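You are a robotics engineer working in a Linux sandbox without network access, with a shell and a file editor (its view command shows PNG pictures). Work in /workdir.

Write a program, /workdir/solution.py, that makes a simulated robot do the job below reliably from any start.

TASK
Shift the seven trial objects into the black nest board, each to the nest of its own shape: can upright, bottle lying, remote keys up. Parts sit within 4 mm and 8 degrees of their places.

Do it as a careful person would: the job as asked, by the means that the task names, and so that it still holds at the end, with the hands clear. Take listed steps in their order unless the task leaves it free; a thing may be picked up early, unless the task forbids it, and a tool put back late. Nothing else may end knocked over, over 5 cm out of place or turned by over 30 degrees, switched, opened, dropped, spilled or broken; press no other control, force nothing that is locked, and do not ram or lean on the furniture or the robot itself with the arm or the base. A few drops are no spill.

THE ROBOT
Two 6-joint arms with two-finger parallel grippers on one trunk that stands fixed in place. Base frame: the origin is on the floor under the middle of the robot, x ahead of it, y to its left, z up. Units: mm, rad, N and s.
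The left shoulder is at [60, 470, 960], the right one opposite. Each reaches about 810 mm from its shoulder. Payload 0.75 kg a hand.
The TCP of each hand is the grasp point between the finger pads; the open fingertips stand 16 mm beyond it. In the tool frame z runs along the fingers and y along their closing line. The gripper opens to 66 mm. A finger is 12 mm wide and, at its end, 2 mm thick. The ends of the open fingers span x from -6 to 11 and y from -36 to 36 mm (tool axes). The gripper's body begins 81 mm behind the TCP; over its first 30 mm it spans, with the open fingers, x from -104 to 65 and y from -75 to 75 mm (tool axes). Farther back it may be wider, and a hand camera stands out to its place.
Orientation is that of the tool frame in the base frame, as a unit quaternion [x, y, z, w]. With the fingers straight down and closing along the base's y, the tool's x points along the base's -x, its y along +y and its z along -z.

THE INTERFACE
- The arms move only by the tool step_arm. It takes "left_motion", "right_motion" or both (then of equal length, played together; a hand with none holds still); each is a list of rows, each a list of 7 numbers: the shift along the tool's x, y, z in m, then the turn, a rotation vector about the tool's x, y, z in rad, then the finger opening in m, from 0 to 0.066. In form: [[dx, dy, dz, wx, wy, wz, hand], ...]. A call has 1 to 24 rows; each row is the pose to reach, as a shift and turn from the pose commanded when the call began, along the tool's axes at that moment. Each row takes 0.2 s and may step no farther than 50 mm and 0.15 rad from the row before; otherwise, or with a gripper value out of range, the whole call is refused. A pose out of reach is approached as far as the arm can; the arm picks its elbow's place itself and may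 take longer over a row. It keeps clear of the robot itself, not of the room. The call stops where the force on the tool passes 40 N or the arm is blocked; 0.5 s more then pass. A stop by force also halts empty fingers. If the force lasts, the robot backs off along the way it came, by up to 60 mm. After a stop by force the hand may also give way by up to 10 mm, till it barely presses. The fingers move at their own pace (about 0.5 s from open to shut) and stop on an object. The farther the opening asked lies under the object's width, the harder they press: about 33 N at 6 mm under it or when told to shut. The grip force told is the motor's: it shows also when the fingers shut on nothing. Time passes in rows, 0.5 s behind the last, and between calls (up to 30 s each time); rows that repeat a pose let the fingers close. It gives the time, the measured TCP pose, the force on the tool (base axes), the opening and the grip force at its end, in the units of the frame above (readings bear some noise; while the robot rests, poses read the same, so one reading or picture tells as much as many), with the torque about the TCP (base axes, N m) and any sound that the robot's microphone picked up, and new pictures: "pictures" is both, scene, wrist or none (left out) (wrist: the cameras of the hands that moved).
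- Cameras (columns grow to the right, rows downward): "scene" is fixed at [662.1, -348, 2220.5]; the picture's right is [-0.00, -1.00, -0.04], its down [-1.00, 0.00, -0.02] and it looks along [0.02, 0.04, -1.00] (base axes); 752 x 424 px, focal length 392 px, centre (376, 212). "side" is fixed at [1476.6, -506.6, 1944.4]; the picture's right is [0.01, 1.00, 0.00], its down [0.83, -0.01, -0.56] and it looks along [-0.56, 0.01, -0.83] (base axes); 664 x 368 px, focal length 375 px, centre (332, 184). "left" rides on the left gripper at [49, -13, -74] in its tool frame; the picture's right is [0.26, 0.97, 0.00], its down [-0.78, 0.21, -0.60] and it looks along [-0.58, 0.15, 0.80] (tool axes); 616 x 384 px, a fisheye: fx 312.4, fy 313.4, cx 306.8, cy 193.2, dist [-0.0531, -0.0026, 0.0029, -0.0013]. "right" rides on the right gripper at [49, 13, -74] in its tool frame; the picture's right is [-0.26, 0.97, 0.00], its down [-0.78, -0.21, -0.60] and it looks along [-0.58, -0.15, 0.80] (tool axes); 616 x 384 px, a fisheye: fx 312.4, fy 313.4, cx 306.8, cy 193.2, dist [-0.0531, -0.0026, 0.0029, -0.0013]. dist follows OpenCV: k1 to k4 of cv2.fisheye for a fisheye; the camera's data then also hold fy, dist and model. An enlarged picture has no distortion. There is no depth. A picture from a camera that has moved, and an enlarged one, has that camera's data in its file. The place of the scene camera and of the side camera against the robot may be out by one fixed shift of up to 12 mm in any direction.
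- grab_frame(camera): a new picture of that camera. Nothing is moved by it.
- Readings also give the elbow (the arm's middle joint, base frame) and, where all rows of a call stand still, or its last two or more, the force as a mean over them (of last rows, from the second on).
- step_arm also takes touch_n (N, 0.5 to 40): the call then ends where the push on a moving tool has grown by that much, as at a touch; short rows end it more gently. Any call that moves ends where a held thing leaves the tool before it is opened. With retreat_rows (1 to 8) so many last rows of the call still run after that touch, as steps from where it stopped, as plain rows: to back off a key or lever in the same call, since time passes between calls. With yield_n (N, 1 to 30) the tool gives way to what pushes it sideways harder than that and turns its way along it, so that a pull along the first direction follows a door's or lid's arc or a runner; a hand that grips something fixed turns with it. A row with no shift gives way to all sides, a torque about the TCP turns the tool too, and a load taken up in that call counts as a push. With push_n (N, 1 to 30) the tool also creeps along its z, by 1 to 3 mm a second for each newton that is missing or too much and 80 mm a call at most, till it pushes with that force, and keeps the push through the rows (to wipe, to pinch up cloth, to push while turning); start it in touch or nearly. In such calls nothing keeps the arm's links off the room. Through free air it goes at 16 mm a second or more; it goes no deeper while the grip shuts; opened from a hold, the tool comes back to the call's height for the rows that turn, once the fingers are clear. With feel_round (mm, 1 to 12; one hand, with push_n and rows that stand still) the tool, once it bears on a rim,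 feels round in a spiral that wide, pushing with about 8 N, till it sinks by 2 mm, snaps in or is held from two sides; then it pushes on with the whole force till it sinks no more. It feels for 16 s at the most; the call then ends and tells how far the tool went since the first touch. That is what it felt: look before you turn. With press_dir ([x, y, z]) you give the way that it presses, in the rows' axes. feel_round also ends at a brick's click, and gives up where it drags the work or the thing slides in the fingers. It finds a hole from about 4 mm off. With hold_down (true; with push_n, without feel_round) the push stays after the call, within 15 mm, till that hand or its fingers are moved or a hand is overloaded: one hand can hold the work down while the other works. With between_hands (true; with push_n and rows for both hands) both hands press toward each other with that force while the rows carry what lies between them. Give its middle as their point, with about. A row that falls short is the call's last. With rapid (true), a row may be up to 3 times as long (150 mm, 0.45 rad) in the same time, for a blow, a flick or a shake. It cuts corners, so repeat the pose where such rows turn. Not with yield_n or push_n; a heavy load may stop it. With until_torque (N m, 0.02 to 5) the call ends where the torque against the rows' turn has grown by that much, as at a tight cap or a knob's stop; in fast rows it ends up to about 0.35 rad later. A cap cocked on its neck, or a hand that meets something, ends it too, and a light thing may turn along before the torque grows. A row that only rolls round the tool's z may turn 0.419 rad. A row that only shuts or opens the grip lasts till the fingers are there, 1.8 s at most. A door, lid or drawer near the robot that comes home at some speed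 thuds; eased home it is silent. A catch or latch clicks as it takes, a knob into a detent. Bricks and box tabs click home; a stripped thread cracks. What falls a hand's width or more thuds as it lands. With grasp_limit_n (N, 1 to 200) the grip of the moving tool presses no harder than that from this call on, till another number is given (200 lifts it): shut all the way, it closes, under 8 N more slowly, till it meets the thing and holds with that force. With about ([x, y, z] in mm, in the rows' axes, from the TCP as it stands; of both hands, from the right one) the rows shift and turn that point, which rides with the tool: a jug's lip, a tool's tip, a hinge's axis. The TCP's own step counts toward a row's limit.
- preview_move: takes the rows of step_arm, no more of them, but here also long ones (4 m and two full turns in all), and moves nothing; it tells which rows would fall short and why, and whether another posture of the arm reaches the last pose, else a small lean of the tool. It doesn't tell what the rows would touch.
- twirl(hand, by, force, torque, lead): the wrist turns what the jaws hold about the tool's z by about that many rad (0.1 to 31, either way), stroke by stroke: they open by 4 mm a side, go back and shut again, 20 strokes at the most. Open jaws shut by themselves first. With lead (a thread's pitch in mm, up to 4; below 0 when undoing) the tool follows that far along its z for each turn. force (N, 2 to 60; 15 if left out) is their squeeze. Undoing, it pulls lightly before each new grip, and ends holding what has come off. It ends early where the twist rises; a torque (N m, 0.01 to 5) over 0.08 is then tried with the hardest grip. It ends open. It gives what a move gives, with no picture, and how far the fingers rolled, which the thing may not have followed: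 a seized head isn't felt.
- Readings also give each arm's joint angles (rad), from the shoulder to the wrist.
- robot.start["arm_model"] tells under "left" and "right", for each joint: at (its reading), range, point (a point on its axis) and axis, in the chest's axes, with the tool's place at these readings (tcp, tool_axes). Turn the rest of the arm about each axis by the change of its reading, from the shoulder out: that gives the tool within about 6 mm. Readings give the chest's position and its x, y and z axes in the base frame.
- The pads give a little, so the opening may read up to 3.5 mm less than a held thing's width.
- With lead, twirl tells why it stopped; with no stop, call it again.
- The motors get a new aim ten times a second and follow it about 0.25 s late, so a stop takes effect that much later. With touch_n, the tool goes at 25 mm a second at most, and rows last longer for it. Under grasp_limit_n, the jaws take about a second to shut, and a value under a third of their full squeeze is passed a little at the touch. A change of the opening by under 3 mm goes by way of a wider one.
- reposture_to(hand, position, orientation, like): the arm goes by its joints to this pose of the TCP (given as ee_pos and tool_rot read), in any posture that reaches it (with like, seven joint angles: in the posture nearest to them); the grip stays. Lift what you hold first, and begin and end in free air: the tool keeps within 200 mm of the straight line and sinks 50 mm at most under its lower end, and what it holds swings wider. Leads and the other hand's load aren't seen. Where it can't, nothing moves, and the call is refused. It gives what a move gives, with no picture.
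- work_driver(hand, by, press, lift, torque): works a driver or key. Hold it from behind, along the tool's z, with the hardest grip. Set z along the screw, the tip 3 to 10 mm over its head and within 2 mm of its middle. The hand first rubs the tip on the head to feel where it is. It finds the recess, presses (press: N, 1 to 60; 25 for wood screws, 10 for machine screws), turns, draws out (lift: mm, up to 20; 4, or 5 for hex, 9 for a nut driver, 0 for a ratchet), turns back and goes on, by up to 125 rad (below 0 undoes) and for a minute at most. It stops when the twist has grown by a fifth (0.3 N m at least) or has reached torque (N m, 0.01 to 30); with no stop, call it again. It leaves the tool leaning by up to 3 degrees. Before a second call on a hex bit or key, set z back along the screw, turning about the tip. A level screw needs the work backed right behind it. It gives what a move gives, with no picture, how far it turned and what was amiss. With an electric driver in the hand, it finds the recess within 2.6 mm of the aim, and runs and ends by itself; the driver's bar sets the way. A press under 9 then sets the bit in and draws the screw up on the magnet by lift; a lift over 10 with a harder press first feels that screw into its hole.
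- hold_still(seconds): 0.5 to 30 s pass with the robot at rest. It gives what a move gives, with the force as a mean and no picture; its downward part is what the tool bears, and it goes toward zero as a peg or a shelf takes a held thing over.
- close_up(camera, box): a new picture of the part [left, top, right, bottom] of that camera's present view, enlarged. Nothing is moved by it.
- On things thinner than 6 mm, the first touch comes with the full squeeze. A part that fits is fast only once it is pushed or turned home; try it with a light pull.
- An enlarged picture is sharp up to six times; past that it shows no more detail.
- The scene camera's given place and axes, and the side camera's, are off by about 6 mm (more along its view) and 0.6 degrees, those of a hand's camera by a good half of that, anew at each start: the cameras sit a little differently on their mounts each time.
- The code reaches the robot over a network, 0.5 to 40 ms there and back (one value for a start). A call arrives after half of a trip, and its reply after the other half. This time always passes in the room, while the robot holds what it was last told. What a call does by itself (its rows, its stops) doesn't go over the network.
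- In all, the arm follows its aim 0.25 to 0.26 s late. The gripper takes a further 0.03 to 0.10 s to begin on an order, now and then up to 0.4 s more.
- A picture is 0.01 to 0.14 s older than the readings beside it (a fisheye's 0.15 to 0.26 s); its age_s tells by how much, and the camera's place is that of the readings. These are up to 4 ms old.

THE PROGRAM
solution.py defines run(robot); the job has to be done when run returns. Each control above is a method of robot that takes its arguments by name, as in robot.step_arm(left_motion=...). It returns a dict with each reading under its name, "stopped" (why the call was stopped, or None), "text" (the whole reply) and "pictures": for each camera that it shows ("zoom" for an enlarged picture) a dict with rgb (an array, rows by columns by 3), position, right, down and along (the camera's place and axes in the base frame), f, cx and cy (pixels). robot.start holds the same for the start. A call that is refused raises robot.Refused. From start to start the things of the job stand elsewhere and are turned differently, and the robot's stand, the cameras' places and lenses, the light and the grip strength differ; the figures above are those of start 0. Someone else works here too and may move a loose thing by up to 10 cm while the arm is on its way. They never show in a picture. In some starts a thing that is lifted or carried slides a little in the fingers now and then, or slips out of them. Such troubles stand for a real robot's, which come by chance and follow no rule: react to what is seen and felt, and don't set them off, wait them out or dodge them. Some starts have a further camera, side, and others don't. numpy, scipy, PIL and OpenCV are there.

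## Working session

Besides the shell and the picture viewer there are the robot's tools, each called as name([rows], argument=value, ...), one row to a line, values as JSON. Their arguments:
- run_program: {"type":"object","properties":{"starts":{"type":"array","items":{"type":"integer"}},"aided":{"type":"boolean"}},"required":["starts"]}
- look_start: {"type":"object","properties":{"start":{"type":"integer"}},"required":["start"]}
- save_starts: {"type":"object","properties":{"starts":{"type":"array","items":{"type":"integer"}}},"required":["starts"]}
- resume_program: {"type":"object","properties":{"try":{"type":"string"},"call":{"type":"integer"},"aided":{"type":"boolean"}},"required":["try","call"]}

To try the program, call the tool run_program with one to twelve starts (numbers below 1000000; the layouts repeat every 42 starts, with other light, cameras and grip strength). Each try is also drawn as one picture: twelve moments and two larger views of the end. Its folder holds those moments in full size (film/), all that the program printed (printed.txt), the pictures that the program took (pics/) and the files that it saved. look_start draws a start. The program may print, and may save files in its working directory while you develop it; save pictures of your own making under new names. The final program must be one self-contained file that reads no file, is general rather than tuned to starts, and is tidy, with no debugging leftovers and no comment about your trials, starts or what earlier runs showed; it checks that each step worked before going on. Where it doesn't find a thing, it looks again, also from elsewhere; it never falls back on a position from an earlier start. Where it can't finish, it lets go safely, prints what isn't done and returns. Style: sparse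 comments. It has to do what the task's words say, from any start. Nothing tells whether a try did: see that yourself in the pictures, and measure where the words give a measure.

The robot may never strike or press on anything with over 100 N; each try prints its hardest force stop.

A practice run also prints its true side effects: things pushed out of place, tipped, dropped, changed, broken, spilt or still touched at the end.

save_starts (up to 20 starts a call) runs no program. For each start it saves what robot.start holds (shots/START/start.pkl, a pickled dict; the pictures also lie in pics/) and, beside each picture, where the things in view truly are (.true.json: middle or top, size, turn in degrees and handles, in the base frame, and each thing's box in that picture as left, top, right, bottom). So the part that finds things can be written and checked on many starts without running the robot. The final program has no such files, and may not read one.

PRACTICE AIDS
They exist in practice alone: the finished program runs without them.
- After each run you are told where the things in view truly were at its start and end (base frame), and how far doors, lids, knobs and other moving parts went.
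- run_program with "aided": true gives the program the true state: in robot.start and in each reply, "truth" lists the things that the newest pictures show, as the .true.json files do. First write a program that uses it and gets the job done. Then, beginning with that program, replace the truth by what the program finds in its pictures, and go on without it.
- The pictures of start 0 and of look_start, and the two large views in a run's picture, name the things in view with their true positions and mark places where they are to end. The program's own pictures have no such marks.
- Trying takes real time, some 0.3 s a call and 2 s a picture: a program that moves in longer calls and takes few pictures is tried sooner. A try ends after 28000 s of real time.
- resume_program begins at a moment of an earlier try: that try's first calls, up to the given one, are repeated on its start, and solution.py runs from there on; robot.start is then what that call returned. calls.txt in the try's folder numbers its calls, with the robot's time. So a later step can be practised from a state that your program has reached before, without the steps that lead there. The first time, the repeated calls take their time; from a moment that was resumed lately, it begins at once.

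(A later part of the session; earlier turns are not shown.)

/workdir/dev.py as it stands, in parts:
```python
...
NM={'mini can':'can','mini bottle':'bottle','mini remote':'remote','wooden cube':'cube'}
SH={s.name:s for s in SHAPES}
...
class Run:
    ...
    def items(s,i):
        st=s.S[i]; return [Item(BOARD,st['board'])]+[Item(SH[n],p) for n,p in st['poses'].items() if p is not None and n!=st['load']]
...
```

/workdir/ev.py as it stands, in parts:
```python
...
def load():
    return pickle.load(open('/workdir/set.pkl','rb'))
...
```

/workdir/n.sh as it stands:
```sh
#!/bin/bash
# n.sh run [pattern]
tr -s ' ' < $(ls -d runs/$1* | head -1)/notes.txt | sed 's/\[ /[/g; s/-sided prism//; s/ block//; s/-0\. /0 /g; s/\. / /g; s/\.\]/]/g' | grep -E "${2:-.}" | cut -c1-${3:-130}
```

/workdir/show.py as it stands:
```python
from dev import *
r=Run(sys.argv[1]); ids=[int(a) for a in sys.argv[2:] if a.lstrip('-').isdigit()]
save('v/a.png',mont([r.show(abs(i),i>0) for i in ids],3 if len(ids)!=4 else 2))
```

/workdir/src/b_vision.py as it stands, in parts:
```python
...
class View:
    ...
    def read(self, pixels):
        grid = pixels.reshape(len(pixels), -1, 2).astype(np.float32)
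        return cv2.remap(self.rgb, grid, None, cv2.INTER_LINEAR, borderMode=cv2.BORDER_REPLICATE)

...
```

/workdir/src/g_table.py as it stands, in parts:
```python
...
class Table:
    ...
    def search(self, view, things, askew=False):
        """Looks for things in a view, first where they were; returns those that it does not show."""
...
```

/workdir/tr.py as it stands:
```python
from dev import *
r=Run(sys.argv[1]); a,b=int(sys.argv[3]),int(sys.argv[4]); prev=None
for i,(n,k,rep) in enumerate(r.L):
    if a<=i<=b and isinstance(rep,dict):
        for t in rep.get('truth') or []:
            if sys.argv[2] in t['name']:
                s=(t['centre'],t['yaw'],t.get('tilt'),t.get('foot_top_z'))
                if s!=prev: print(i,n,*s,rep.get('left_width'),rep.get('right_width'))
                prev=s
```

run_program(starts=[53,54,56,57,58,59,60,61], aided=true)

```text
start 53: the program ran to its end; ended at 1208 s after 474 calls; force stops 0; side effects: none; picture: runs/031_start53/film.png
truly, at the start (base frame, mm): mini can middle [233.0, 96.0, 794.0], turned 21.0 degrees; mini bottle middle [288.0, 208.0, 768.0], turned -173.0 degrees; mini remote middle [453.0, 185.0, 759.0], turned -153.0 degrees; wooden cube middle [415.0, 16.0, 767.0], turned 57.0 degrees; three-sided prism middle [442.0, 91.0, 768.0], turned -142.0 degrees; six-sided prism middle [359.0, 102.0, 771.0], turned -27.0 degrees; oval block middle [488.0, 13.0, 765.0], turned -136.0 degrees; wooden peg middle [493.0, -70.0, 793.0], turned -90.0 degrees; peg board middle [495.0, -130.0, 764.0], turned -88.0 degrees; wooden peg middle [560.0, -128.0, 785.0], turned -90.0 degrees; wooden peg middle [567.0, -188.0, 785.0], turned -90.0 degrees; turntable run button middle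 [588.0, -5.0, 790.0], slid to -0.0 (shut 0.0, open 2.0); tennis ball middle [527.0, -321.0, 787.0], turned -81.0 degrees; small grey tray middle [527.0, -321.0, 761.0], turned -81.0 degrees; letter block middle [655.0, -145.0, 767.0], turned -78.0 degrees
truly, at the end (base frame, mm): mini can middle [248.0, -292.0, 791.0], turned -70.0 degrees; mini bottle middle [384.0, -105.0, 777.0], turned 178.0 degrees; mini remote middle [381.0, -245.0, 765.0], turned -90.0 degrees; wooden cube middle [288.0, -223.0, 773.0], turned -80.0 degrees; three-sided prism middle [287.0, -165.0, 774.0], turned -90.0 degrees; six-sided prism middle [288.0, -110.0, 777.0], turned 89.0 degrees; oval block middle [289.0, -52.0, 771.0], turned -91.0 degrees; tennis ball middle [527.0, -321.0, 787.0], turned -81.0 degrees; small grey tray middle [527.0, -321.0, 761.0], turned -81.0 degrees
truly, parts that move: turntable run button slides from 0 (shut) to 2 (open) mm: -0 at the start, -0 to -0 on the way, -0 at the end; turntable platter turns from 0 (shut) to 360 (open) degrees: 0 at the start, 0 to 0 on the way, 0 at the end
Setback: dropped on purpose
Setback: dropped on purpose
Setback: dropped on purpose
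Setback: the oval block is not gripped well
Setback: the oval block is not gripped well
Setback: dropped on purpose
Setback: dropped on purpose
Not in their nests: bottle, can

start 54: the program ran to its end; ended at 746 s after 417 calls; force stops 0; side effects: none; picture: runs/031_start54/film.png
truly, at the start (base frame, mm): mini can middle [304.0, 22.0, 794.0], turned -50.0 degrees; mini bottle middle [366.0, 100.0, 768.0], turned 178.0 degrees; mini remote middle [506.0, 98.0, 759.0], turned 176.0 degrees; wooden cube middle [395.0, -68.0, 767.0], turned -55.0 degrees; three-sided prism middle [434.0, 35.0, 768.0], turned 84.0 degrees; six-sided prism middle [328.0, -55.0, 771.0], turned 155.0 degrees; oval block middle [546.0, 10.0, 765.0], turned -41.0 degrees; wooden peg middle [543.0, -170.0, 793.0], turned -90.0 degrees; peg board middle [545.0, -230.0, 764.0], turned -88.0 degrees; wooden peg middle [610.0, -228.0, 785.0], turned -90.0 degrees; wooden peg middle [617.0, -288.0, 785.0], turned -90.0 degrees; turntable run button middle [638.0, -105.0, 790.0], slid to -0.0 (shut 0.0, open 2.0); tennis ball middle [560.0, -419.0, 787.0], turned -104.0 degrees; small grey tray middle [560.0, -419.0, 761.0], turned -104.0 degrees; letter block middle [705.0, -245.0, 767.0], turned -78.0 degrees; letter block middle [740.0, -300.0, 767.0], turned -55.0 degrees
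truly, at the end (base frame, mm): 
truly, parts that move: turntable run button slides from 0 (shut) to 2 (open) mm: -0 at the start, -0 to -0 on the way, -0 at the end; turntable platter turns from 0 (shut) to 360 (open) degrees: 0 at the start, 0 to 0 on the way, 0 at the end
Setback: dropped on purpose
Setback: dropped on purpose
Setback: dropped on purpose
Setback: dropped on purpose
Setback: dropped on purpose
All seven objects are in their nests.

start 56: the program ran to its end; ended at 1239 s after 463 calls; force stops 0; side effects: mini can on the floor; picture: runs/031_start56/film.png
truly, at the start (base frame, mm): mini can middle [388.0, -28.0, 794.0], turned -48.0 degrees; mini bottle middle [396.0, 60.0, 768.0], turned -170.0 degrees; mini remote middle [540.0, 32.0, 759.0], turned 38.0 degrees; wooden cube middle [563.0, -148.0, 767.0], turned 55.0 degrees; three-sided prism middle [463.0, -51.0, 768.0], turned 12.0 degrees; six-sided prism middle [353.0, -99.0, 771.0], turned -87.0 degrees; oval block middle [457.0, -129.0, 765.0], turned -51.0 degrees; wooden peg middle [593.0, -220.0, 793.0], turned -90.0 degrees; peg board middle [595.0, -280.0, 764.0], turned -88.0 degrees; wooden peg middle [660.0, -278.0, 785.0], turned -90.0 degrees; wooden peg middle [667.0, -338.0, 785.0], turned -90.0 degrees; turntable run button middle [688.0, -155.0, 790.0], slid to -0.0 (shut 0.0, open 2.0)
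truly, at the end (base frame, mm): mini can middle [215.0, -450.0, 25.0], turned -69.0 degrees; mini bottle middle [484.0, -255.0, 777.0], turned -5.0 degrees; mini remote middle [481.0, -394.0, 765.0], turned -90.0 degrees; wooden cube middle [388.0, -372.0, 773.0], turned -90.0 degrees; three-sided prism middle [378.0, -311.0, 774.0], turned 30.0 degrees; six-sided prism middle [388.0, -260.0, 777.0], turned 90.0 degrees; oval block middle [388.0, -203.0, 771.0], turned 90.0 degrees; tennis ball middle [595.0, -522.0, 787.0], turned -90.0 degrees; small grey tray middle [595.0, -522.0, 761.0], turned -90.0 degrees
truly, parts that move: turntable run button slides from 0 (shut) to 2 (open) mm: -0 at the start, -0 to -0 on the way, -0 at the end; turntable platter turns from 0 (shut) to 360 (open) degrees: 0 at the start, 0 to 0 on the way, 0 at the end
Setback: dropped on purpose
Setback: dropped on purpose
Setback: dropped on purpose
Setback: dropped on purpose
Setback: dropped on purpose
Not in their nests: bottle, can

start 57: the program ran to its end; ended at 1019 s after 530 calls; force stops 0; side effects: none; picture: runs/031_start57/film.png
truly, at the start (base frame, mm): mini can middle [383.0, 31.0, 794.0], turned -91.0 degrees; mini bottle middle [401.0, 211.0, 768.0], turned -172.0 degrees; mini remote middle [563.0, 194.0, 759.0], turned -169.0 degrees; wooden cube middle [540.0, 87.0, 767.0], turned 83.0 degrees; three-sided prism middle [465.0, 75.0, 768.0], turned -128.0 degrees; six-sided prism middle [389.0, 103.0, 771.0], turned -168.0 degrees; oval block middle [322.0, 14.0, 765.0], turned -2.0 degrees; wooden peg middle [593.0, -70.0, 793.0], turned -90.0 degrees; peg board middle [595.0, -130.0, 764.0], turned -88.0 degrees; wooden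 peg middle [660.0, -128.0, 785.0], turned -90.0 degrees; tennis ball middle [577.0, -372.0, 787.0], turned -59.0 degrees; wooden peg middle [667.0, -188.0, 785.0], turned -90.0 degrees; small grey tray middle [577.0, -372.0, 761.0], turned -59.0 degrees
truly, at the end (base frame, mm): mini can middle [387.0, -285.0, 800.0], turned 128.0 degrees; mini bottle middle [483.0, -95.0, 774.0], turned 96.0 degrees; mini remote middle [449.0, -240.0, 776.0], turned -127.0 degrees; wooden cube middle [388.0, -222.0, 773.0], turned 174.0 degrees; three-sided prism middle [380.0, -161.0, 774.0], turned 30.0 degrees; six-sided prism middle [388.0, -109.0, 777.0], turned -30.0 degrees; oval block middle [388.0, -52.0, 771.0], turned -91.0 degrees; tennis ball middle [577.0, -372.0, 787.0], turned -59.0 degrees; small grey tray middle [577.0, -372.0, 761.0], turned -59.0 degrees
truly, parts that move: turntable run button slides from 0 (shut) to 2 (open) mm: -0 at the start, -0 to -0 on the way, -0 at the end; turntable platter turns from 0 (shut) to 360 (open) degrees: 0 at the start, 0 to 0 on the way, 0 at the end
Setback: dropped on purpose
Setback: dropped on purpose
Setback: dropped on purpose
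Setback: dropped on purpose
Setback: dropped on purpose
Not in their nests: remote

start 58: the program ran to its end; ended at 676 s after 383 calls; force stops 0; side effects: none; picture: runs/031_start58/film.png
truly, at the start (base frame, mm): mini can middle [364.0, 13.0, 794.0], turned 96.0 degrees; mini bottle middle [417.0, 94.0, 768.0], turned 166.0 degrees; mini remote middle [555.0, 95.0, 759.0], turned -177.0 degrees; wooden cube middle [470.0, -90.0, 767.0], turned 170.0 degrees; three-sided prism middle [453.0, 9.0, 768.0], turned -107.0 degrees; six-sided prism middle [409.0, -77.0, 771.0], turned 146.0 degrees; oval block middle [563.0, -39.0, 765.0], turned 125.0 degrees; wooden peg middle [593.0, -170.0, 793.0], turned -90.0 degrees; peg board middle [595.0, -230.0, 764.0], turned -88.0 degrees; wooden peg middle [660.0, -228.0, 785.0], turned -90.0 degrees; wooden peg middle [667.0, -288.0, 785.0], turned -90.0 degrees; tennis ball middle [601.0, -445.0, 787.0], turned -111.0 degrees; turntable run button middle [688.0, -105.0, 790.0], slid to -0.0 (shut 0.0, open 2.0); small grey tray middle [601.0, -445.0, 761.0], turned -111.0 degrees
truly, at the end (base frame, mm): mini can middle [386.0, -385.0, 800.0], turned 55.0 degrees; mini bottle middle [482.0, -195.0, 774.0], turned 96.0 degrees; mini remote middle [481.0, -346.0, 765.0], turned -90.0 degrees; wooden cube middle [388.0, -323.0, 773.0], turned -90.0 degrees; three-sided prism middle [388.0, -267.0, 774.0], turned -90.0 degrees; six-sided prism middle [388.0, -211.0, 777.0], turned -90.0 degrees; oval block middle [389.0, -152.0, 771.0], turned 89.0 degrees; tennis ball middle [601.0, -445.0, 787.0], turned -111.0 degrees; small grey tray middle [601.0, -445.0, 761.0], turned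 -111.0 degrees
truly, parts that move: turntable run button slides from 0 (shut) to 2 (open) mm: -0 at the start, -0 to -0 on the way, -0 at the end; turntable platter turns from 0 (shut) to 360 (open) degrees: 0 at the start, 0 to 0 on the way, 0 at the end
Setback: dropped on purpose
Setback: dropped on purpose
Setback: dropped on purpose
Setback: dropped on purpose
Setback: dropped on purpose
All seven objects are in their nests.

start 59: the program ran to its end; ended at 655 s after 340 calls; force stops 0; side effects: none; picture: runs/031_start59/film.png
truly, at the start (base frame, mm): mini can middle [259.0, 119.0, 794.0], turned 38.0 degrees; mini bottle middle [329.0, 213.0, 768.0], turned 178.0 degrees; mini remote middle [447.0, 104.0, 759.0], turned -159.0 degrees; wooden cube middle [432.0, 5.0, 767.0], turned 89.0 degrees; three-sided prism middle [344.0, 147.0, 768.0], turned -60.0 degrees; six-sided prism middle [288.0, 38.0, 771.0], turned 91.0 degrees; oval block middle [354.0, 8.0, 765.0], turned -67.0 degrees; wooden peg middle [493.0, -70.0, 793.0], turned -90.0 degrees; peg board middle [495.0, -130.0, 764.0], turned -88.0 degrees; wooden peg middle [560.0, -128.0, 785.0], turned -90.0 degrees; wooden peg middle [567.0, -188.0, 785.0], turned -90.0 degrees; turntable run button middle [588.0, -5.0, 790.0], slid to -0.0 (shut 0.0, open 2.0); tennis ball middle [504.0, -313.0, 787.0], turned -99.0 degrees; small grey tray middle [504.0, -313.0, 761.0], turned -99.0 degrees; letter block middle [655.0, -145.0, 767.0], turned -78.0 degrees; letter block middle [690.0, -200.0, 767.0], turned -55.0 degrees
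truly, at the end (base frame, mm): mini can middle [289.0, -284.0, 800.0], turned -107.0 degrees; mini bottle middle [378.0, -104.0, 777.0], turned 179.0 degrees; mini remote middle [383.0, -246.0, 765.0], turned -90.0 degrees; wooden cube middle [288.0, -223.0, 773.0], turned -89.0 degrees; three-sided prism middle [288.0, -167.0, 774.0], turned -90.0 degrees; six-sided prism middle [287.0, -111.0, 777.0], turned 149.0 degrees; oval block middle [288.0, -51.0, 771.0], turned -90.0 degrees; tennis ball middle [504.0, -313.0, 787.0], turned -99.0 degrees; small grey tray middle [504.0, -313.0, 761.0], turned -99.0 degrees
truly, parts that move: turntable run button slides from 0 (shut) to 2 (open) mm: -0 at the start, -0 to -0 on the way, -0 at the end; turntable platter turns from 0 (shut) to 360 (open) degrees: 0 at the start, 0 to 0 on the way, 0 at the end
Setback: dropped on purpose
Setback: dropped on purpose
Setback: dropped on purpose
Setback: dropped on purpose
Setback: dropped on purpose
Not in their nests: bottle

start 60: the program ran to its end; ended at 1300 s after 657 calls; force stops 0; side effects: trial three on the floor; picture: runs/031_start60/film.png
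truly, at the start (base frame, mm): mini can middle [351.0, 20.0, 794.0], turned -25.0 degrees; mini bottle middle [401.0, 110.0, 768.0], turned 179.0 degrees; mini remote middle [542.0, 49.0, 759.0], turned -171.0 degrees; wooden cube middle [498.0, -81.0, 767.0], turned -152.0 degrees; three-sided prism middle [448.0, 18.0, 768.0], turned -78.0 degrees; six-sided prism middle [420.0, -72.0, 771.0], turned 147.0 degrees; oval block middle [567.0, -33.0, 765.0], turned -179.0 degrees; wooden peg middle [593.0, -170.0, 793.0], turned -90.0 degrees; peg board middle [595.0, -230.0, 764.0], turned -88.0 degrees; wooden peg middle [660.0, -228.0, 785.0], turned -90.0 degrees; wooden peg middle [667.0, -288.0, 785.0], turned -90.0 degrees; tennis ball middle [652.0, -405.0, 787.0], turned -102.0 degrees; small grey tray middle [652.0, -405.0, 761.0], turned -102.0 degrees; turntable run button middle [688.0, -105.0, 790.0], slid to -0.0 (shut 0.0, open 2.0); letter block middle [755.0, -245.0, 767.0], turned -78.0 degrees
truly, at the end (base frame, mm): mini can middle [388.0, -385.0, 800.0], turned -128.0 degrees; mini bottle middle [484.0, -194.0, 774.0], turned 92.0 degrees; mini remote middle [482.0, -344.0, 765.0], turned -91.0 degrees; wooden cube middle [388.0, -322.0, 773.0], turned -86.0 degrees; three-sided prism middle [668.0, -261.0, 9.0], turned 116.0 degrees; six-sided prism middle [388.0, -211.0, 777.0], turned -30.0 degrees; oval block middle [388.0, -152.0, 771.0], turned 90.0 degrees
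truly, parts that move: turntable run button slides from 0 (shut) to 2 (open) mm: -0 at the start, -0 to -0 on the way, -0 at the end; turntable platter turns from 0 (shut) to 360 (open) degrees: 0 at the start, 0 to 0 on the way, 0 at the end
Setback: dropped on purpose
Setback: dropped on purpose
Setback: dropped on purpose
Setback: dropped on purpose
Setback: the three-sided prism is not where it was
Setback: the three-sided prism is not where it was
Setback: dropped on purpose
Setback: the three-sided prism is not where it was
Setback: the three-sided prism is not where it was
Setback: the bottle is not gripped well
Setback: the three-sided prism is not where it was
Not in their nests: three-sided prism

start 61: the program ran to its end; ended at 1736 s after 743 calls; force stops 0; side effects: mini can on the floor; picture: runs/031_start61/film.png
truly, at the start (base frame, mm): mini can middle [367.0, 20.0, 794.0], turned 27.0 degrees; mini bottle middle [356.0, 105.0, 768.0], turned 170.0 degrees; mini remote middle [506.0, 57.0, 759.0], turned -12.0 degrees; wooden cube middle [450.0, -50.0, 767.0], turned 179.0 degrees; three-sided prism middle [282.0, -39.0, 768.0], turned -28.0 degrees; six-sided prism middle [364.0, -87.0, 771.0], turned 117.0 degrees; oval block middle [516.0, -52.0, 765.0], turned -157.0 degrees; wooden peg middle [543.0, -170.0, 793.0], turned -90.0 degrees; peg board middle [545.0, -230.0, 764.0], turned -88.0 degrees; wooden peg middle [610.0, -228.0, 785.0], turned -90.0 degrees; wooden peg middle [617.0, -288.0, 785.0], turned -90.0 degrees; turntable run button middle [638.0, -105.0, 790.0], slid to -0.0 (shut 0.0, open 2.0)
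truly, at the end (base frame, mm): mini can middle [490.0, -348.0, 25.0], turned 9.0 degrees; mini bottle middle [432.0, -196.0, 774.0], turned 96.0 degrees; mini remote middle [431.0, -344.0, 765.0], turned -90.0 degrees; wooden cube middle [337.0, -322.0, 773.0], turned -85.0 degrees; three-sided prism middle [339.0, -266.0, 774.0], turned -90.0 degrees; six-sided prism middle [337.0, -210.0, 777.0], turned 30.0 degrees; oval block middle [338.0, -152.0, 771.0], turned 90.0 degrees; tennis ball middle [590.0, -422.0, 787.0], turned -125.0 degrees; small grey tray middle [590.0, -422.0, 761.0], turned -125.0 degrees
truly, parts that move: turntable run button slides from 0 (shut) to 2 (open) mm: -0 at the start, -0 to -0 on the way, -0 at the end; turntable platter turns from 0 (shut) to 360 (open) degrees: 0 at the start, 0 to 0 on the way, 0 at the end
Setback: dropped on purpose
Setback: dropped on purpose
Setback: dropped on purpose
Setback: the three-sided prism is not where it was
Setback: dropped on purpose
Setback: dropped on purpose
Setback: stopped in row 9 (right hand): the held thing left the tool; the commanded pose is now the measured one
Setback: stopped in row 10 (right hand): the held thing left the tool; the commanded pose is now the measured one
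Setback: stopped in row 8 (right hand): the held thing left the tool; the commanded pose is now the measured one
Setback: stopped in row 9 (right hand): the held thing left the tool; the commanded pose is now the measured one
Not in their nests: can
```

```bash
cd /workdir && for r in 031_start59 031_start56 031_start53; do echo == $r; ./n.sh $r 'SABOT|PLAN|TROUBLE|found bot|missing|MISS|sits bot' 150 | grep -v "PLAN \(six\|three\|cube\|oval\|remote\)" | tail -14; python3 tr.py $r bottle 100 500 | tail -2; done; echo; ./n.sh 031_start57 'SABOT|PLAN|TROUBLE|found rem|missing|MISS|sits rem' 150 | tail -22;  python3 tr.py 031_start57 remote 100 600 | tail -4
```

```text
== 031_start59
202 TROUBLE dropped on purpose
208 found bottle 0.99 0.00 [45.7 65.9 28.5] [0 -0.7 0.7] 6.00
208 missing []
224 SABOTAGE three [-53.2 8.9 78.1]
227 TROUBLE dropped on purpose
233 missing []
314 sits bottle [8.3 -9.6 10.2] 44.86
317 missing []
321 sits bottle [-16.5 -8.9 9.9] 44.92
328 found bottle 0.94 0.00 [45 65.6 29.1] [0 0.6 0.8] 6.00
328 missing []
332 sits bottle [8.5 -9.3 9.8] 44.60
335 missing []
339 sits bottle [-16.1 -8.5 9.3] 44.63
199 step_arm [368.0, -89.0, 823.0] 148.0 91 [804.0, 842.0] 35.1 43.3
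200 step_arm [378.0, -104.0, 777.0] 179.0 90 [752.0, 803.0] 49.0 43.3
== 031_start56
220 SABOTAGE oval [-40 116.6 96.4]
223 TROUBLE dropped on purpose
251 missing ['can']
338 SABOTAGE remote [55.8 -72.3 64.9]
341 TROUBLE dropped on purpose
367 missing ['can']
371 sits bottle [-10.5 -9.1 9.5] 44.45
396 missing ['can']
400 sits bottle [-10.6 -9 9.6] 44.57
407 found bottle 0.95 0.00 [50.1 65.2 28 ] [0 0.6 0.8] 6.00
429 missing ['can']
433 sits bottle [-10.6 -9 9.9] 44.81
458 missing ['can']
462 sits bottle [-10.9 -9.1 10.1] 45.13
173 step_arm [493.0, -255.0, 824.0] -169.0 90 [805.0, 842.0] 66.0 34.9
174 step_arm [484.0, -255.0, 777.0] -5.0 90 [752.0, 803.0] 66.0 49.1
== 031_start53
313 sits bottle [-90.1 121 -5.9] 89.85
315 sits bottle [-90 121 -5.9] 89.80
325 SABOTAGE bottle [45 58.6 70.5]
328 TROUBLE dropped on purpose
334 found bottle 0.95 0.00 [51.4 65.6 28.2] [0 -0.7 0.7] 6.00
336 missing []
444 sits bottle [-10.5 -9.1 9.2] 44.07
449 missing []
453 sits bottle [-10.5 -9.1 9.2] 44.03
460 found bottle 0.85 0.00 [51.6 65.6 28 ] [0 -0.7 0.7] 6.00
460 missing []
464 sits bottle [-10.3 -8.9 9 ] 43.61
469 missing []
473 sits bottle [-10.3 -8.9 9 ] 43.69
325 step_arm [378.0, -112.0, 821.0] 124.0 90 [802.0, 839.0] 51.7 35.1
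326 step_arm [384.0, -105.0, 777.0] 178.0 90 [752.0, 803.0] 51.7 48.9

290 PLAN cube right 0.24 True [6 0]
308 SABOTAGE cube [-50.5 -54.2 89.2]
311 TROUBLE dropped on purpose
317 missing []
317 PLAN cube right 0.45 True [12 0]
340 PLAN remote left 4.25 False [6 -0]
346 sits remote [76.9 440.6 -5.9] 79.05
348 sits remote [76.9 440.5 -5.8] 79.13
364 sits remote [-115.3 291.5 -6 ] 30.17
365 PLAN remote right 0.95 True [-12 -0]
371 sits remote [-115.2 291.6 -6.1] 30.21
373 sits remote [-115.1 291.6 -6.1] 30.17
389 sits remote [-114.4 291.8 -6.1] 30.16
390 PLAN remote right 1.42 True [-12 -0]
393 sits remote [-114.4 291.9 -6 ] 30.15
395 sits remote [-114.4 291.9 -6.2] 30.13
405 SABOTAGE remote [60.1 -75.9 61.8]
408 TROUBLE dropped on purpose
434 missing ['remote']
463 missing ['remote']
496 missing ['remote']
525 missing ['remote']
403 step_arm [482.0, -247.0, 797.0] -90.0 0 [787.0, 807.0] 49.6 31.4
404 step_arm [481.0, -248.0, 812.0] -90.0 1 [802.0, 822.0] 49.6 31.4
405 step_arm [492.0, -247.0, 811.0] -90.0 1 [801.0, 821.0] 49.6 31.4
406 step_arm [449.0, -240.0, 776.0] -127.0 180 [766.0, 785.0] 49.6 45.5
```

```bash
cd /workdir && cat > t_slips.py <<'E'
from dev import *
import re
n=0
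for d in sorted(glob.glob('runs/01[5-9]_*')+glob.glob('runs/0[23]*_*')):
    try: notes=open(d+'/notes.txt').read()
    except Exception: continue
    n+=1
    if 'left the tool' not in notes and 'slipped' not in notes: continue
    L=pickle.load(open(d+'/log.pkl','rb')); T={}; at={}; B=None
    for i,(nm,k,rep) in enumerate(L):
        if isinstance(rep,dict):
            for t in rep.get('truth') or []:
                if t['name']!='can': T[NM.get(t['name'],t['name'])]=t
        if B is None and 'peg board' in T: B=np.r_[np.array(T['peg board']['centre'][:2])+[-163.5,-40],750]
        at[i]=dict(T)
    name=None
    for line in notes.splitlines():
        m=re.match(r'\s*(\d+) PLAN (\S+)',line)
        if m: name=[s for s in SH if s.startswith(m[2])][0]; p=int(m[1])
        m=re.match(r'\s*(\d+) width',line)
        if m: w=int(m[1])
        m=re.match(r'\s*(\d+) TROUBLE.*(left the tool|slipped)',line)
        if m and B is not None:
            i=int(m[1]); a,b=at[i-1].get(name),at[min(i+3,len(L)-1)].get(name)
            print(d[5:],i,name[:6],'calls since grip',i-w,'rows',len((L[i][1].get('right_motion') or L[i][1].get('left_motion') or [])),re.search(r'row \d+|slipped',line)[0],a and (np.array(a['centre'])-B).round(),a and a['tilt'],'->',b and (np.array(b['centre'])-B).round(),b and b['tilt'])
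print(n)
E
python3 t_slips.py
```

```text
015_start62 247 three- calls since grip 4 rows 20 row 1 [-16. 189.   9.] 90 -> [-16. 189.   9.] 90
015_start64 98 bottle calls since grip 4 rows 12 row 10 [-84. 237.  62.] 89 -> [-34. 190.  23.] 84
017_start74 19 can calls since grip 4 rows 18 row 13 [-100.  212.   67.] 1 -> [-32.  83.  60.] 0
018_start51 140 bottle calls since grip 1 rows 7 row 7 [ 86. 254.  18.] 90 -> [ 84. 255.  18.] 90
018_start52 230 bottle calls since grip 4 rows 8 row 2 [-80. 299.  18.] 90 -> [-80. 299.  18.] 90
018_start52 321 bottle calls since grip 1 rows 8 row 8 [-38. 194.  18.] 90 -> [-34. 198.  18.] 90
019_start101 244 remote calls since grip 1 rows 8 row 8 [-40. 197.  10.] 0 -> [-42. 198.   9.] 0
019_start96 245 remote calls since grip 4 rows 19 row 2 [-58. 271.   9.] 0 -> [-58. 271.   9.] 0
020_start108 20 can calls since grip 3 rows 5 row 5 [-74. 270.  62.] 1 -> [-74. 268.  44.] 0
020_start109 222 six-si calls since grip 1 rows 6 row 5 [ 26. 243.  17.] 90 -> [ 28. 244.  17.] 90
020_start109 238 six-si calls since grip 1 rows 6 row 4 [ 30. 245.  17.] 90 -> [ 40. 248.  17.] 90
020_start109 251 six-si calls since grip 1 rows 6 row 5 [ 42. 249.  17.] 90 -> [ 42. 249.  17.] 90
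027_start110 275 six-si calls since grip 15 rows 3 row 3 [-12. 227.  17.] 90 -> [ 56. 302.  17.] 90
027_start111 268 remote calls since grip 3 rows 7 row 7 [ 74. 196.  32.] 0 -> [ 54. 197.   9.] 0
027_start112 211 remote calls since grip 1 rows 7 slipped [120. 339.   9.] 0 -> [118. 340.   9.] 0
027_start112 212 remote calls since grip 2 rows 10 row 1 [118. 340.   9.] 0 -> [118. 340.   9.] 0
027_start114 242 six-si calls since grip 1 rows 6 row 6 [-62. 202.  17.] 90 -> [-60. 201.  17.] 90
028_start65 23 can calls since grip 3 rows 4 row 4 [  6. 243.  62.] 1 -> [  6. 240.  44.] 0
028_start65 263 remote calls since grip 1 rows 7 slipped [-38. 241.   9.] 0 -> [-38. 239.   9.] 0
028_start65 264 remote calls since grip 2 rows 9 row 1 [-38. 239.   9.] 0 -> [-38. 239.   9.] 0
028_start65 280 remote calls since grip 4 rows 17 row 10 [-38. 238.  61.] 1 -> [ -4. 176.  21.] 13
028_start70 42 can calls since grip 1 rows 10 row 10 [ -42. -119.   50.] 0 -> [   2. -125.   41.] 90
030_start72 262 oval b calls since grip 1 rows 6 row 6 [  4. 213.  14.] 90 -> [ 16. 196.  14.] 90
030_start73 286 remote calls since grip 4 rows 12 row 10 [120. 285.  41.] 0 -> [ 48. 230.   9.] 0
030_start81 48 can calls since grip 3 rows 5 row 5 [78.  3. 65.] 90 -> [106.  62.  35.] 91
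031_start61 481 remote calls since grip 1 rows 9 row 9 [ 52. -88.  25.] 0 -> [ 50. -94.  25.] 0
031_start61 519 remote calls since grip 1 rows 10 row 10 [ 50. -94.  25.] 0 -> [  40. -100.   25.] 0
031_start61 558 remote calls since grip 1 rows 9 row 8 [  38. -100.   25.] 1 -> [  36. -103.   25.] 0
031_start61 595 remote calls since grip 1 rows 9 row 9 [  36. -103.   25.] 0 -> [  24. -107.   25.] 0
68
```

```bash
cd /workdir && awk '$1>=468 && $1<=522' runs/031_start61/notes.txt | grep -v located | cut -c1-150; python3 tr.py 031_start61 remote 455 600; for x in "019_start101 232 246" "028_start65 250 266" "019_start96 232 246" "027_start112 200 213"; do set -- $x; echo == $1; awk -v a=$2 -v b=$3 '$1>=a && $1<=b' runs/$1/notes.txt | grep -v "located\|sits" | cut -c1-150; done
```

```text
471 missing ['can']
471 PLAN remote right 0.74 True [0. 0.]
475 sits remote [  2.  -12.9  10.1] 27.88
477 sits remote [  1.9 -12.7  10. ] 27.92
479 grasp [ 0.8 -1.2  0.  -0.2  0.1  0.3]
480 width 31.40 32.85
481 TROUBLE stopped in row 9 (right hand): the held thing left the tool; the commanded pose is now the measured one
487 found remote 0.97 0.00 [ 50.3 -94.6  25.5] [-0.  0.  1.] 0.20
509 missing ['can']
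509 PLAN remote right 0.68 True [-0. -0.]
513 sits remote [ -0.1 -19.5  10.1] 16.15
515 sits remote [ -0.1 -19.3  10.1] 16.23
517 grasp [-0.1  1.5 -0.6 -0.1  0.2  0.4]
518 width 31.50 32.85
519 TROUBLE stopped in row 10 (right hand): the held thing left the tool; the commanded pose is now the measured one
522 board scene [ 376.4 -264.   750. ] 0.39
455 step_arm [434.0, -358.0, 775.0] -62.0 0 [766.0, 785.0] 65.9 66.1
480 step_arm [433.0, -358.0, 775.0] -62.0 0 [766.0, 785.0] 65.9 31.4
481 step_arm [432.0, -364.0, 775.0] -74.0 0 [766.0, 785.0] 65.9 0.0
519 step_arm [421.0, -370.0, 775.0] -88.0 0 [766.0, 785.0] 65.9 0.0
557 step_arm [420.0, -370.0, 775.0] -88.0 1 [766.0, 785.0] 65.9 31.4
558 step_arm [417.0, -373.0, 775.0] -94.0 0 [766.0, 785.0] 65.9 0.0
595 step_arm [405.0, -377.0, 775.0] -102.0 0 [766.0, 785.0] 65.9 0.1
== 019_start101
235 PLAN remote right 0.98 True [-6. -0.]
242 grasp [-0.5  0.3  0.5 -0.2  0.1  0.1]
243 width 31.40 32.85
244 TROUBLE stopped in row 8 (right hand): the held thing left the tool; the commanded pose is now the measured one
== 028_start65
251 PLAN remote right 0.55 True [ 0. -0.]
261 grasp [ 0.7  0.8  0.6  0.1 -0.1 -0. ]
262 width 31.70 32.85
263 TROUBLE the remote has slipped out
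264 TROUBLE stopped in row 1 (right hand): the held thing left the tool; the commanded pose is now the measured one
== 019_start96
240 grasp [-0.6  2.6  0.9  0.2 -0.   0.2]
241 width 31.40 32.85
243 HELD remote 197 0.99 [-0.9 -0.1 -0.8  0.  -0.2 -0.2] 31.40
245 TROUBLE stopped in row 2 (right hand): the held thing left the tool; the commanded pose is now the measured one
== 027_start112
209 grasp [-0.1  1.8 -0.5  0.2 -0.1  0.1]
210 width 32.90 34.20
211 TROUBLE the remote has slipped out
212 TROUBLE stopped in row 1 (left hand): the held thing left the tool; the commanded pose is now the measured one
```

```bash
cd /workdir && cat src/d_arm.py | sed -n 60,330p
```

```text
        base = rot_z(-self.side * q[0])
        fore = base @ rot_y(q[1] + q[2])
        wrist = self.shoulder + UPPER * (base @ rot_y(q[1] + BEND))[:, 2] + FORE * fore[:, 2]
        rot = fore @ rot_z(-self.side * q[3]) @ rot_y(q[4]) @ rot_z(-self.side * q[5])
        return frame(wrist + HAND * rot[:, 2], rot)

    def backward(self, poses):
        """Joint angles for one pose or many, drawn in where out of reach, and the wrist's distance."""
        x, y, z = np.moveaxis(poses[..., :3, 3] - HAND * poses[..., :3, 2] - self.shoulder, -1, 0)
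        yaw, far = np.arctan2(y, x), np.sqrt(x * x + y * y + z * z)
        d = np.clip(far, 100, STRETCH)
        slope = np.arccos(np.clip(z / d, -1, 1))
        upper = slope - np.arccos((UPPER ** 2 + d * d - FORE ** 2) / (2 * UPPER * d)) - BEND
        pitch = slope + np.arccos((FORE ** 2 + d * d - UPPER ** 2) / (2 * FORE * d))
        along = np.stack([np.cos(yaw) * np.sin(pitch), np.sin(yaw) * np.sin(pitch), np.cos(pitch)], -1)
        aside = np.stack([-np.sin(yaw), np.cos(yaw), 0 * yaw], -1)
        m = np.stack([np.cross(aside, along), aside, along], -2) @ poses[..., :3, :3]
        roll, twist = np.arctan2(m[..., 1, 2], m[..., 0, 2]), np.arctan2(m[..., 2, 1], -m[..., 2, 0])
        bend = np.arccos(np.clip(m[..., 2, 2], -1, 1))
        return np.stack([-self.side * yaw, upper, pitch - upper, -self.side * roll, bend, -self.side * twist], -1), far

    def tool_at(self, q, error=None):
        error = self.error if error is None else error
        return shifted(self.forward(q + error[:6]), error[6:9]) @ frame(error[9:12], spin(error[12:]))

    def joints_for(self, poses):
        poses = frame(-self.error[6:9]) @ poses @ inverse(frame(self.error[9:12], spin(self.error[12:])))
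        q, far = self.backward(poses)
        return q - self.error[:6], far

    @property
    def tool(self):
        return self.tool_at(self.q)

    @property
    def located(self):
        return self.doubt[4, 4] < 0.02 ** 2

    # -- seeing

    def screens(self):
        return [(Solid(finger_corners(self.width, side)), inverse(self.mount)) for side in (1, -1)]

    def snap(self):
        """A picture whose pose is given in the tool's frame."""
        picture = self.robot.close_up(camera=self.name, box=WRIST_BOX)['pictures']['zoom']
        view = View(picture, self.mount, self.screens())
        if not self.calibrated and self.width > OPEN - 1:
            self.find_mount(view)
        return view

    def placed(self, view, screens=()):
        """The same picture with its pose in the base frame."""
        return view.moved(self.tool @ self.mount, self.screens() + list(screens))

    def find_mount(self, view):
        """Places the camera on the hand by the open fingertips, which stand out in the brightest of its pictures."""
        view = view.moved(MOUNTS[self.name], ())
        view.rgb = self.brightest = np.maximum(self.brightest, view.rgb)
        tips = Item(Fingertips(self.width), frame())
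        fit(view, [tips], (36, 28, 20, 14, 9, 6, 4, 3), spread(3.5, 2.5, 3.5, 0.005, 0.005, 0.005))
        self.looks += 1
        self.calibrated = self.looks > 1 and tips.match > max(0.6, 1 - 0.04 * self.looks)
        if self.calibrated:
            self.mount = view.pose
        note('mount', self.name, tips.seen, tips.match, twist_to(MOUNTS[self.name], view.pose) * [1, 1, 1, 1 / DEG, 1 / DEG, 1 / DEG])

    def slopes(self):
        here = self.tool @ self.mount
        return np.column_stack([twist_to(here, self.tool_at(self.q, self.error + step) @ self.mount)
                                for step in np.eye(15) * 1e-4]) / 1e-4

    def camera_doubt(self):
        moved = twist_to(self.seen_at, self.tool)
        drift = 1 + min(norm(moved[:3]) + 100 * norm(moved[3:]), 300) / 75
        self.doubt = self.doubt + spread(*[0] * 6, 0.3, 0.3, 0.3, 0, 0, 0, 0.0008, 0.0008, 0.0008) * drift ** 2
        self.seen_at = self.tool
        slopes = self.slopes()
        return slopes @ self.doubt @ slopes.T

    def learn(self, camera, left):
        """Takes in where a picture shows the camera to be, and the covariance left in that."""
        prior = self.error
        for _ in range(3):
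            slopes = self.slopes()
            expected = slopes @ self.doubt @ slopes.T
            gain = self.doubt @ slopes.T @ np.linalg.inv(expected)
            self.error = prior + gain @ (twist_to(self.tool @ self.mount, camera) + slopes @ (self.error - prior))
        self.doubt = self.doubt - gain @ (expected - left) @ gain.T
        self.seen_at = self.tool

    # -- moving

    def play(self, aims):
        steps = []
        for a, b in zip([self.aim] + aims, aims):
            move = twist_to(self.forward(a), self.forward(b))
            count = int(max(norm(move[:3]) / 42, norm(move[3:]) / 0.13)) + 1
            steps += list(np.linspace(a, b, count + 1)[1:])
        for first in range(0, len(steps), 24):
            back = inverse(self.forward(self.aim))
            rows = [back @ self.forward(q) for q in steps[first:first + 24]]
            rows = [np.r_[row[:3, 3] / 1000, turn_of(row[:3, :3]), self.opening / 1000].tolist() for row in rows]
            reply = self.robot.step_arm(**{self.name + '_motion': rows})
            self.read(reply)
            self.aim = steps[first + len(rows) - 1]
            if reply['stopped']:
                self.aim, self.way, self.synced = self.q, np.zeros(6), False
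                raise Stopped(reply['stopped'])
            if 'out of reach' in reply['text']:
                self.aim, self.way, self.synced = self.q - SAG, np.zeros(6), False
                return

    def follow(self, path):
        """Goes through joint angles, first taking up the slack of each joint that turns back."""
        self.parked = False
        aims, at, aim = [], self.q, self.aim
        if abs(path[-1] - at).max() > 0.4:
            self.sag = SAG
        for q in path:
            moving = abs(q - at) > STILL
            way = np.where(moving, np.sign(q - at), self.way)
            lead = way * SLACK - self.sag
            if (way != self.way).any():
                aims.append(np.where(way != self.way, at + lead - 0.15 * way * SLACK, aim))
            at, self.way = np.where(moving, q, at), way
            aim = np.where(moving, at + lead, aim)
            aims.append(aim)
        self.play(aims + [aim] * 2)
        self.synced = self.synced and abs(self.q - at).max() < 0.045
        self.sag = self.sag + np.clip(0.45 * moving * (self.q - at), -2 * SLACK, 2 * SLACK)

    def move(self, pose, step=20.0):
        """Goes straight to a pose near by."""
        start = self.tool
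        twist = twist_to(start, pose)
        count = int(max(norm(twist[:3]) / step, norm(twist[3:]) / 0.1)) + 1
        self.follow([self.joints_for(twisted(start, twist * k / count))[0] for k in range(1, count + 1)])

    def sweep(self, q):
        """Goes to far joint angles, all joints moving evenly."""
        far = norm(self.forward(q)[:3, 3] - self.forward(self.q)[:3, 3])
        self.follow(list(np.linspace(self.q, q, int(max(far / 25, abs(q - self.q).max() / 0.1)) + 2)[1:]))

    def rise(self, height):
        self.move(shifted(self.tool, height * Z), 12)

    def clear(self):
        """Rises above all that is on the table."""
        if self.tool[2, 3] < TABLE + 170:
            self.move(shifted(self.tool, (TABLE + 180 - self.tool[2, 3]) * Z))

    def set_opening(self, opening):
        self.opening = min(opening, OPEN)
        self.play([self.aim] * 3)

    def posture(self, q):
        """Goes by the joints through free air, after which the commanded pose is known exactly."""
        pose, joints = self.forward(q), np.insert(q, 2, 0)
        try:
            reply = self.robot.reposture_to(hand=self.name, position=pose[:3, 3].tolist(), like=joints.tolist(),
                                            orientation=Rotation.from_matrix(pose[:3, :3]).as_quat().tolist())
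        except self.robot.Refused:
            self.sweep(q)
            return
        self.read(reply)
        self.aim, self.sag, self.way = q, SAG, np.zeros(6)
        self.synced = not reply['stopped']
        if reply['stopped']:
            self.aim = self.q
            raise Stopped(reply['stopped'])

    def park(self):
        if not self.parked:
            self.clear()
            self.posture(self.backward(frame([270, 590 * self.side, 1010], rot_y(np.pi)))[0])
            self.parked = True
            if not self.looks:
                self.snap()
```

```bash
cd /workdir && cat > t13.py <<'E'
from dev import *
for run,a,b in (('031_start61',479,481),('031_start61',517,519),('031_start61',556,558),('031_start61',593,595),('019_start101',242,244),('028_start65',261,264),('028_start70',40,42)):
    r=Run(run); print(run)
    for i in range(a,b+1):
        n,k,rep=r.L[i]
        if n!='step_arm': continue
        rows=np.array(k.get('right_motion')); print('  ',i,len(rows),rows[-1]*[1e3,1e3,1e3,57,57,57,1e3],{x:y for x,y in k.items() if 'motion' not in x},'t %.1f'%rep['time'],np.array(rep['right_ee_pos']),'F',np.array(rep['right_ft_force']),rep['right_width'],rep['right_grasp_force'],[l for l in rep['text'].splitlines() if 'sound' in l or 'hear' in l])
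E
python3 t13.py; python3 show.py 031_start61 477 515 -477
```

```text
031_start61
   479 4 [-1.05  0.03  8.65  0.09 -0.26  0.19 54.85] {} t 1104.6 [ 433.3 -356.   787.3] F [3.5 1.4 5.2] 55.1 0.0 []
   480 3 [0. 0. 0. 0. 0. 0. 0.] {} t 1105.9 [ 432.9 -355.9  786.8] F [2.5 0.6 6.6] 31.4 29.1 []
   481 9 [  1.49  -6.74 -87.67   2.3    0.4    0.05   0.  ] {} t 1108.1 [ 432.9 -355.6  857.3] F [5.  1.6 3.6] 0.0 22.7 []
031_start61
   517 5 [-3.43  0.68  9.03 -0.08 -0.14 -0.38 54.85] {} t 1200.4 [ 431.4 -360.6  787.3] F [ 3.1 -0.3  3.8] 55.0 0.1 []
   518 3 [0. 0. 0. 0. 0. 0. 0.] {} t 1201.8 [ 431.5 -360.5  786.6] F [2.6 1.4 6.7] 31.5 28.7 []
   519 10 [  0.04  -7.   -86.85   2.39  -0.07   0.45   0.  ] {} t 1204.6 [ 430.4 -360.1  857.7] F [7.6 1.4 1.7] 0.0 19.7 []
031_start61
   556 5 [-3.77  1.31  8.06 -0.03 -0.14 -0.54 54.91] {} t 1297.0 [ 420.8 -365.   788.6] F [3.  1.  4.1] 55.1 0.2 []
   557 3 [0. 0. 0. 0. 0. 0. 0.] {} t 1298.4 [ 420.4 -365.2  787.2] F [ 7.4  2.1 10.3] 31.4 28.9 []
   558 9 [  7.    -7.84 -86.33   2.4   -0.72   0.17   0.  ] {} t 1300.5 [ 422.7 -364.2  854.3] F [2.5 0.9 5.4] 0.0 23.0 []
031_start61
   593 5 [-3.61  1.7   7.99 -0.   -0.15  0.14 54.91] {} t 1383.7 [ 417.9 -367.5  788.6] F [3.7 1.3 5.4] 54.9 0.1 []
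   594 3 [0. 0. 0. 0. 0. 0. 0.] {} t 1385.0 [ 417.6 -367.   788.1] F [3.1 0.9 9.1] 31.3 28.8 []
   595 9 [  6.87  -7.63 -86.28   2.34  -0.78   0.23   0.  ] {} t 1387.2 [ 418.2 -366.9  858.9] F [3.1 1.6 4.9] 0.1 20.3 []
019_start101
   242 4 [ 0.7   0.9   8.49 -0.13 -0.06  0.16 54.85] {} t 397.8 [291.7  22.9 775.3] F [ -7.2 -15.2   3.4] 54.6 0.0 []
   243 3 [0. 0. 0. 0. 0. 0. 0.] {} t 399.1 [292.6  24.9 775.5] F [-3.  -7.3  3.4] 31.4 32.6 []
   244 8 [ -7.19   6.09 -46.76  -1.79  -1.19   0.02   0.  ] {} t 401.5 [290.4  23.7 798.6] F [1.  5.  0.2] 0.0 25.7 []
028_start65
   261 4 [ 0.78  0.82  8.76 -0.04  0.03 -0.04 54.85] {} t 436.2 [288.5  36.1 770.1] F [1. 3. 4.] 55.0 0.2 []
   262 3 [0. 0. 0. 0. 0. 0. 0.] {} t 437.6 [288.5  36.2 769.8] F [2.3 5.9 8.4] 31.7 26.8 []
   263 7 [ -9.1   -6.56 -49.52   1.1   -2.25   0.23   0.  ] {} t 439.5 [288.1  35.3 791.3] F [ 1.7  2.4 -5.7] 0.0 20.5 []
   264 9 [  -3.59   -8.5  -134.25    0.18    0.17    0.84    0.  ] {} t 440.2 [288.   34.8 792.5] F [-2.9 -7.5  0.1] 0.0 20.7 []
028_start70
   40 7 [ 0.53 -4.73 22.17 -0.02  0.09  0.59 66.  ] {} t 82.6 [ 390.3 -339.5  822.9] F [3.1 0.9 6.3] 65.8 0.0 []
   41 3 [0. 0. 0. 0. 0. 0. 0.] {} t 84.0 [ 390.2 -339.5  822.5] F [-1.3 -0.3  6.9] 48.7 33.2 []
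   42 10 [ -3.47   8.96 -86.58  -0.67  -2.26  -0.56   0.  ] {} t 86.7 [ 387.5 -338.6  893.1] F [ 0.  -0.3 -0.3] 0.0 16.1 []
```

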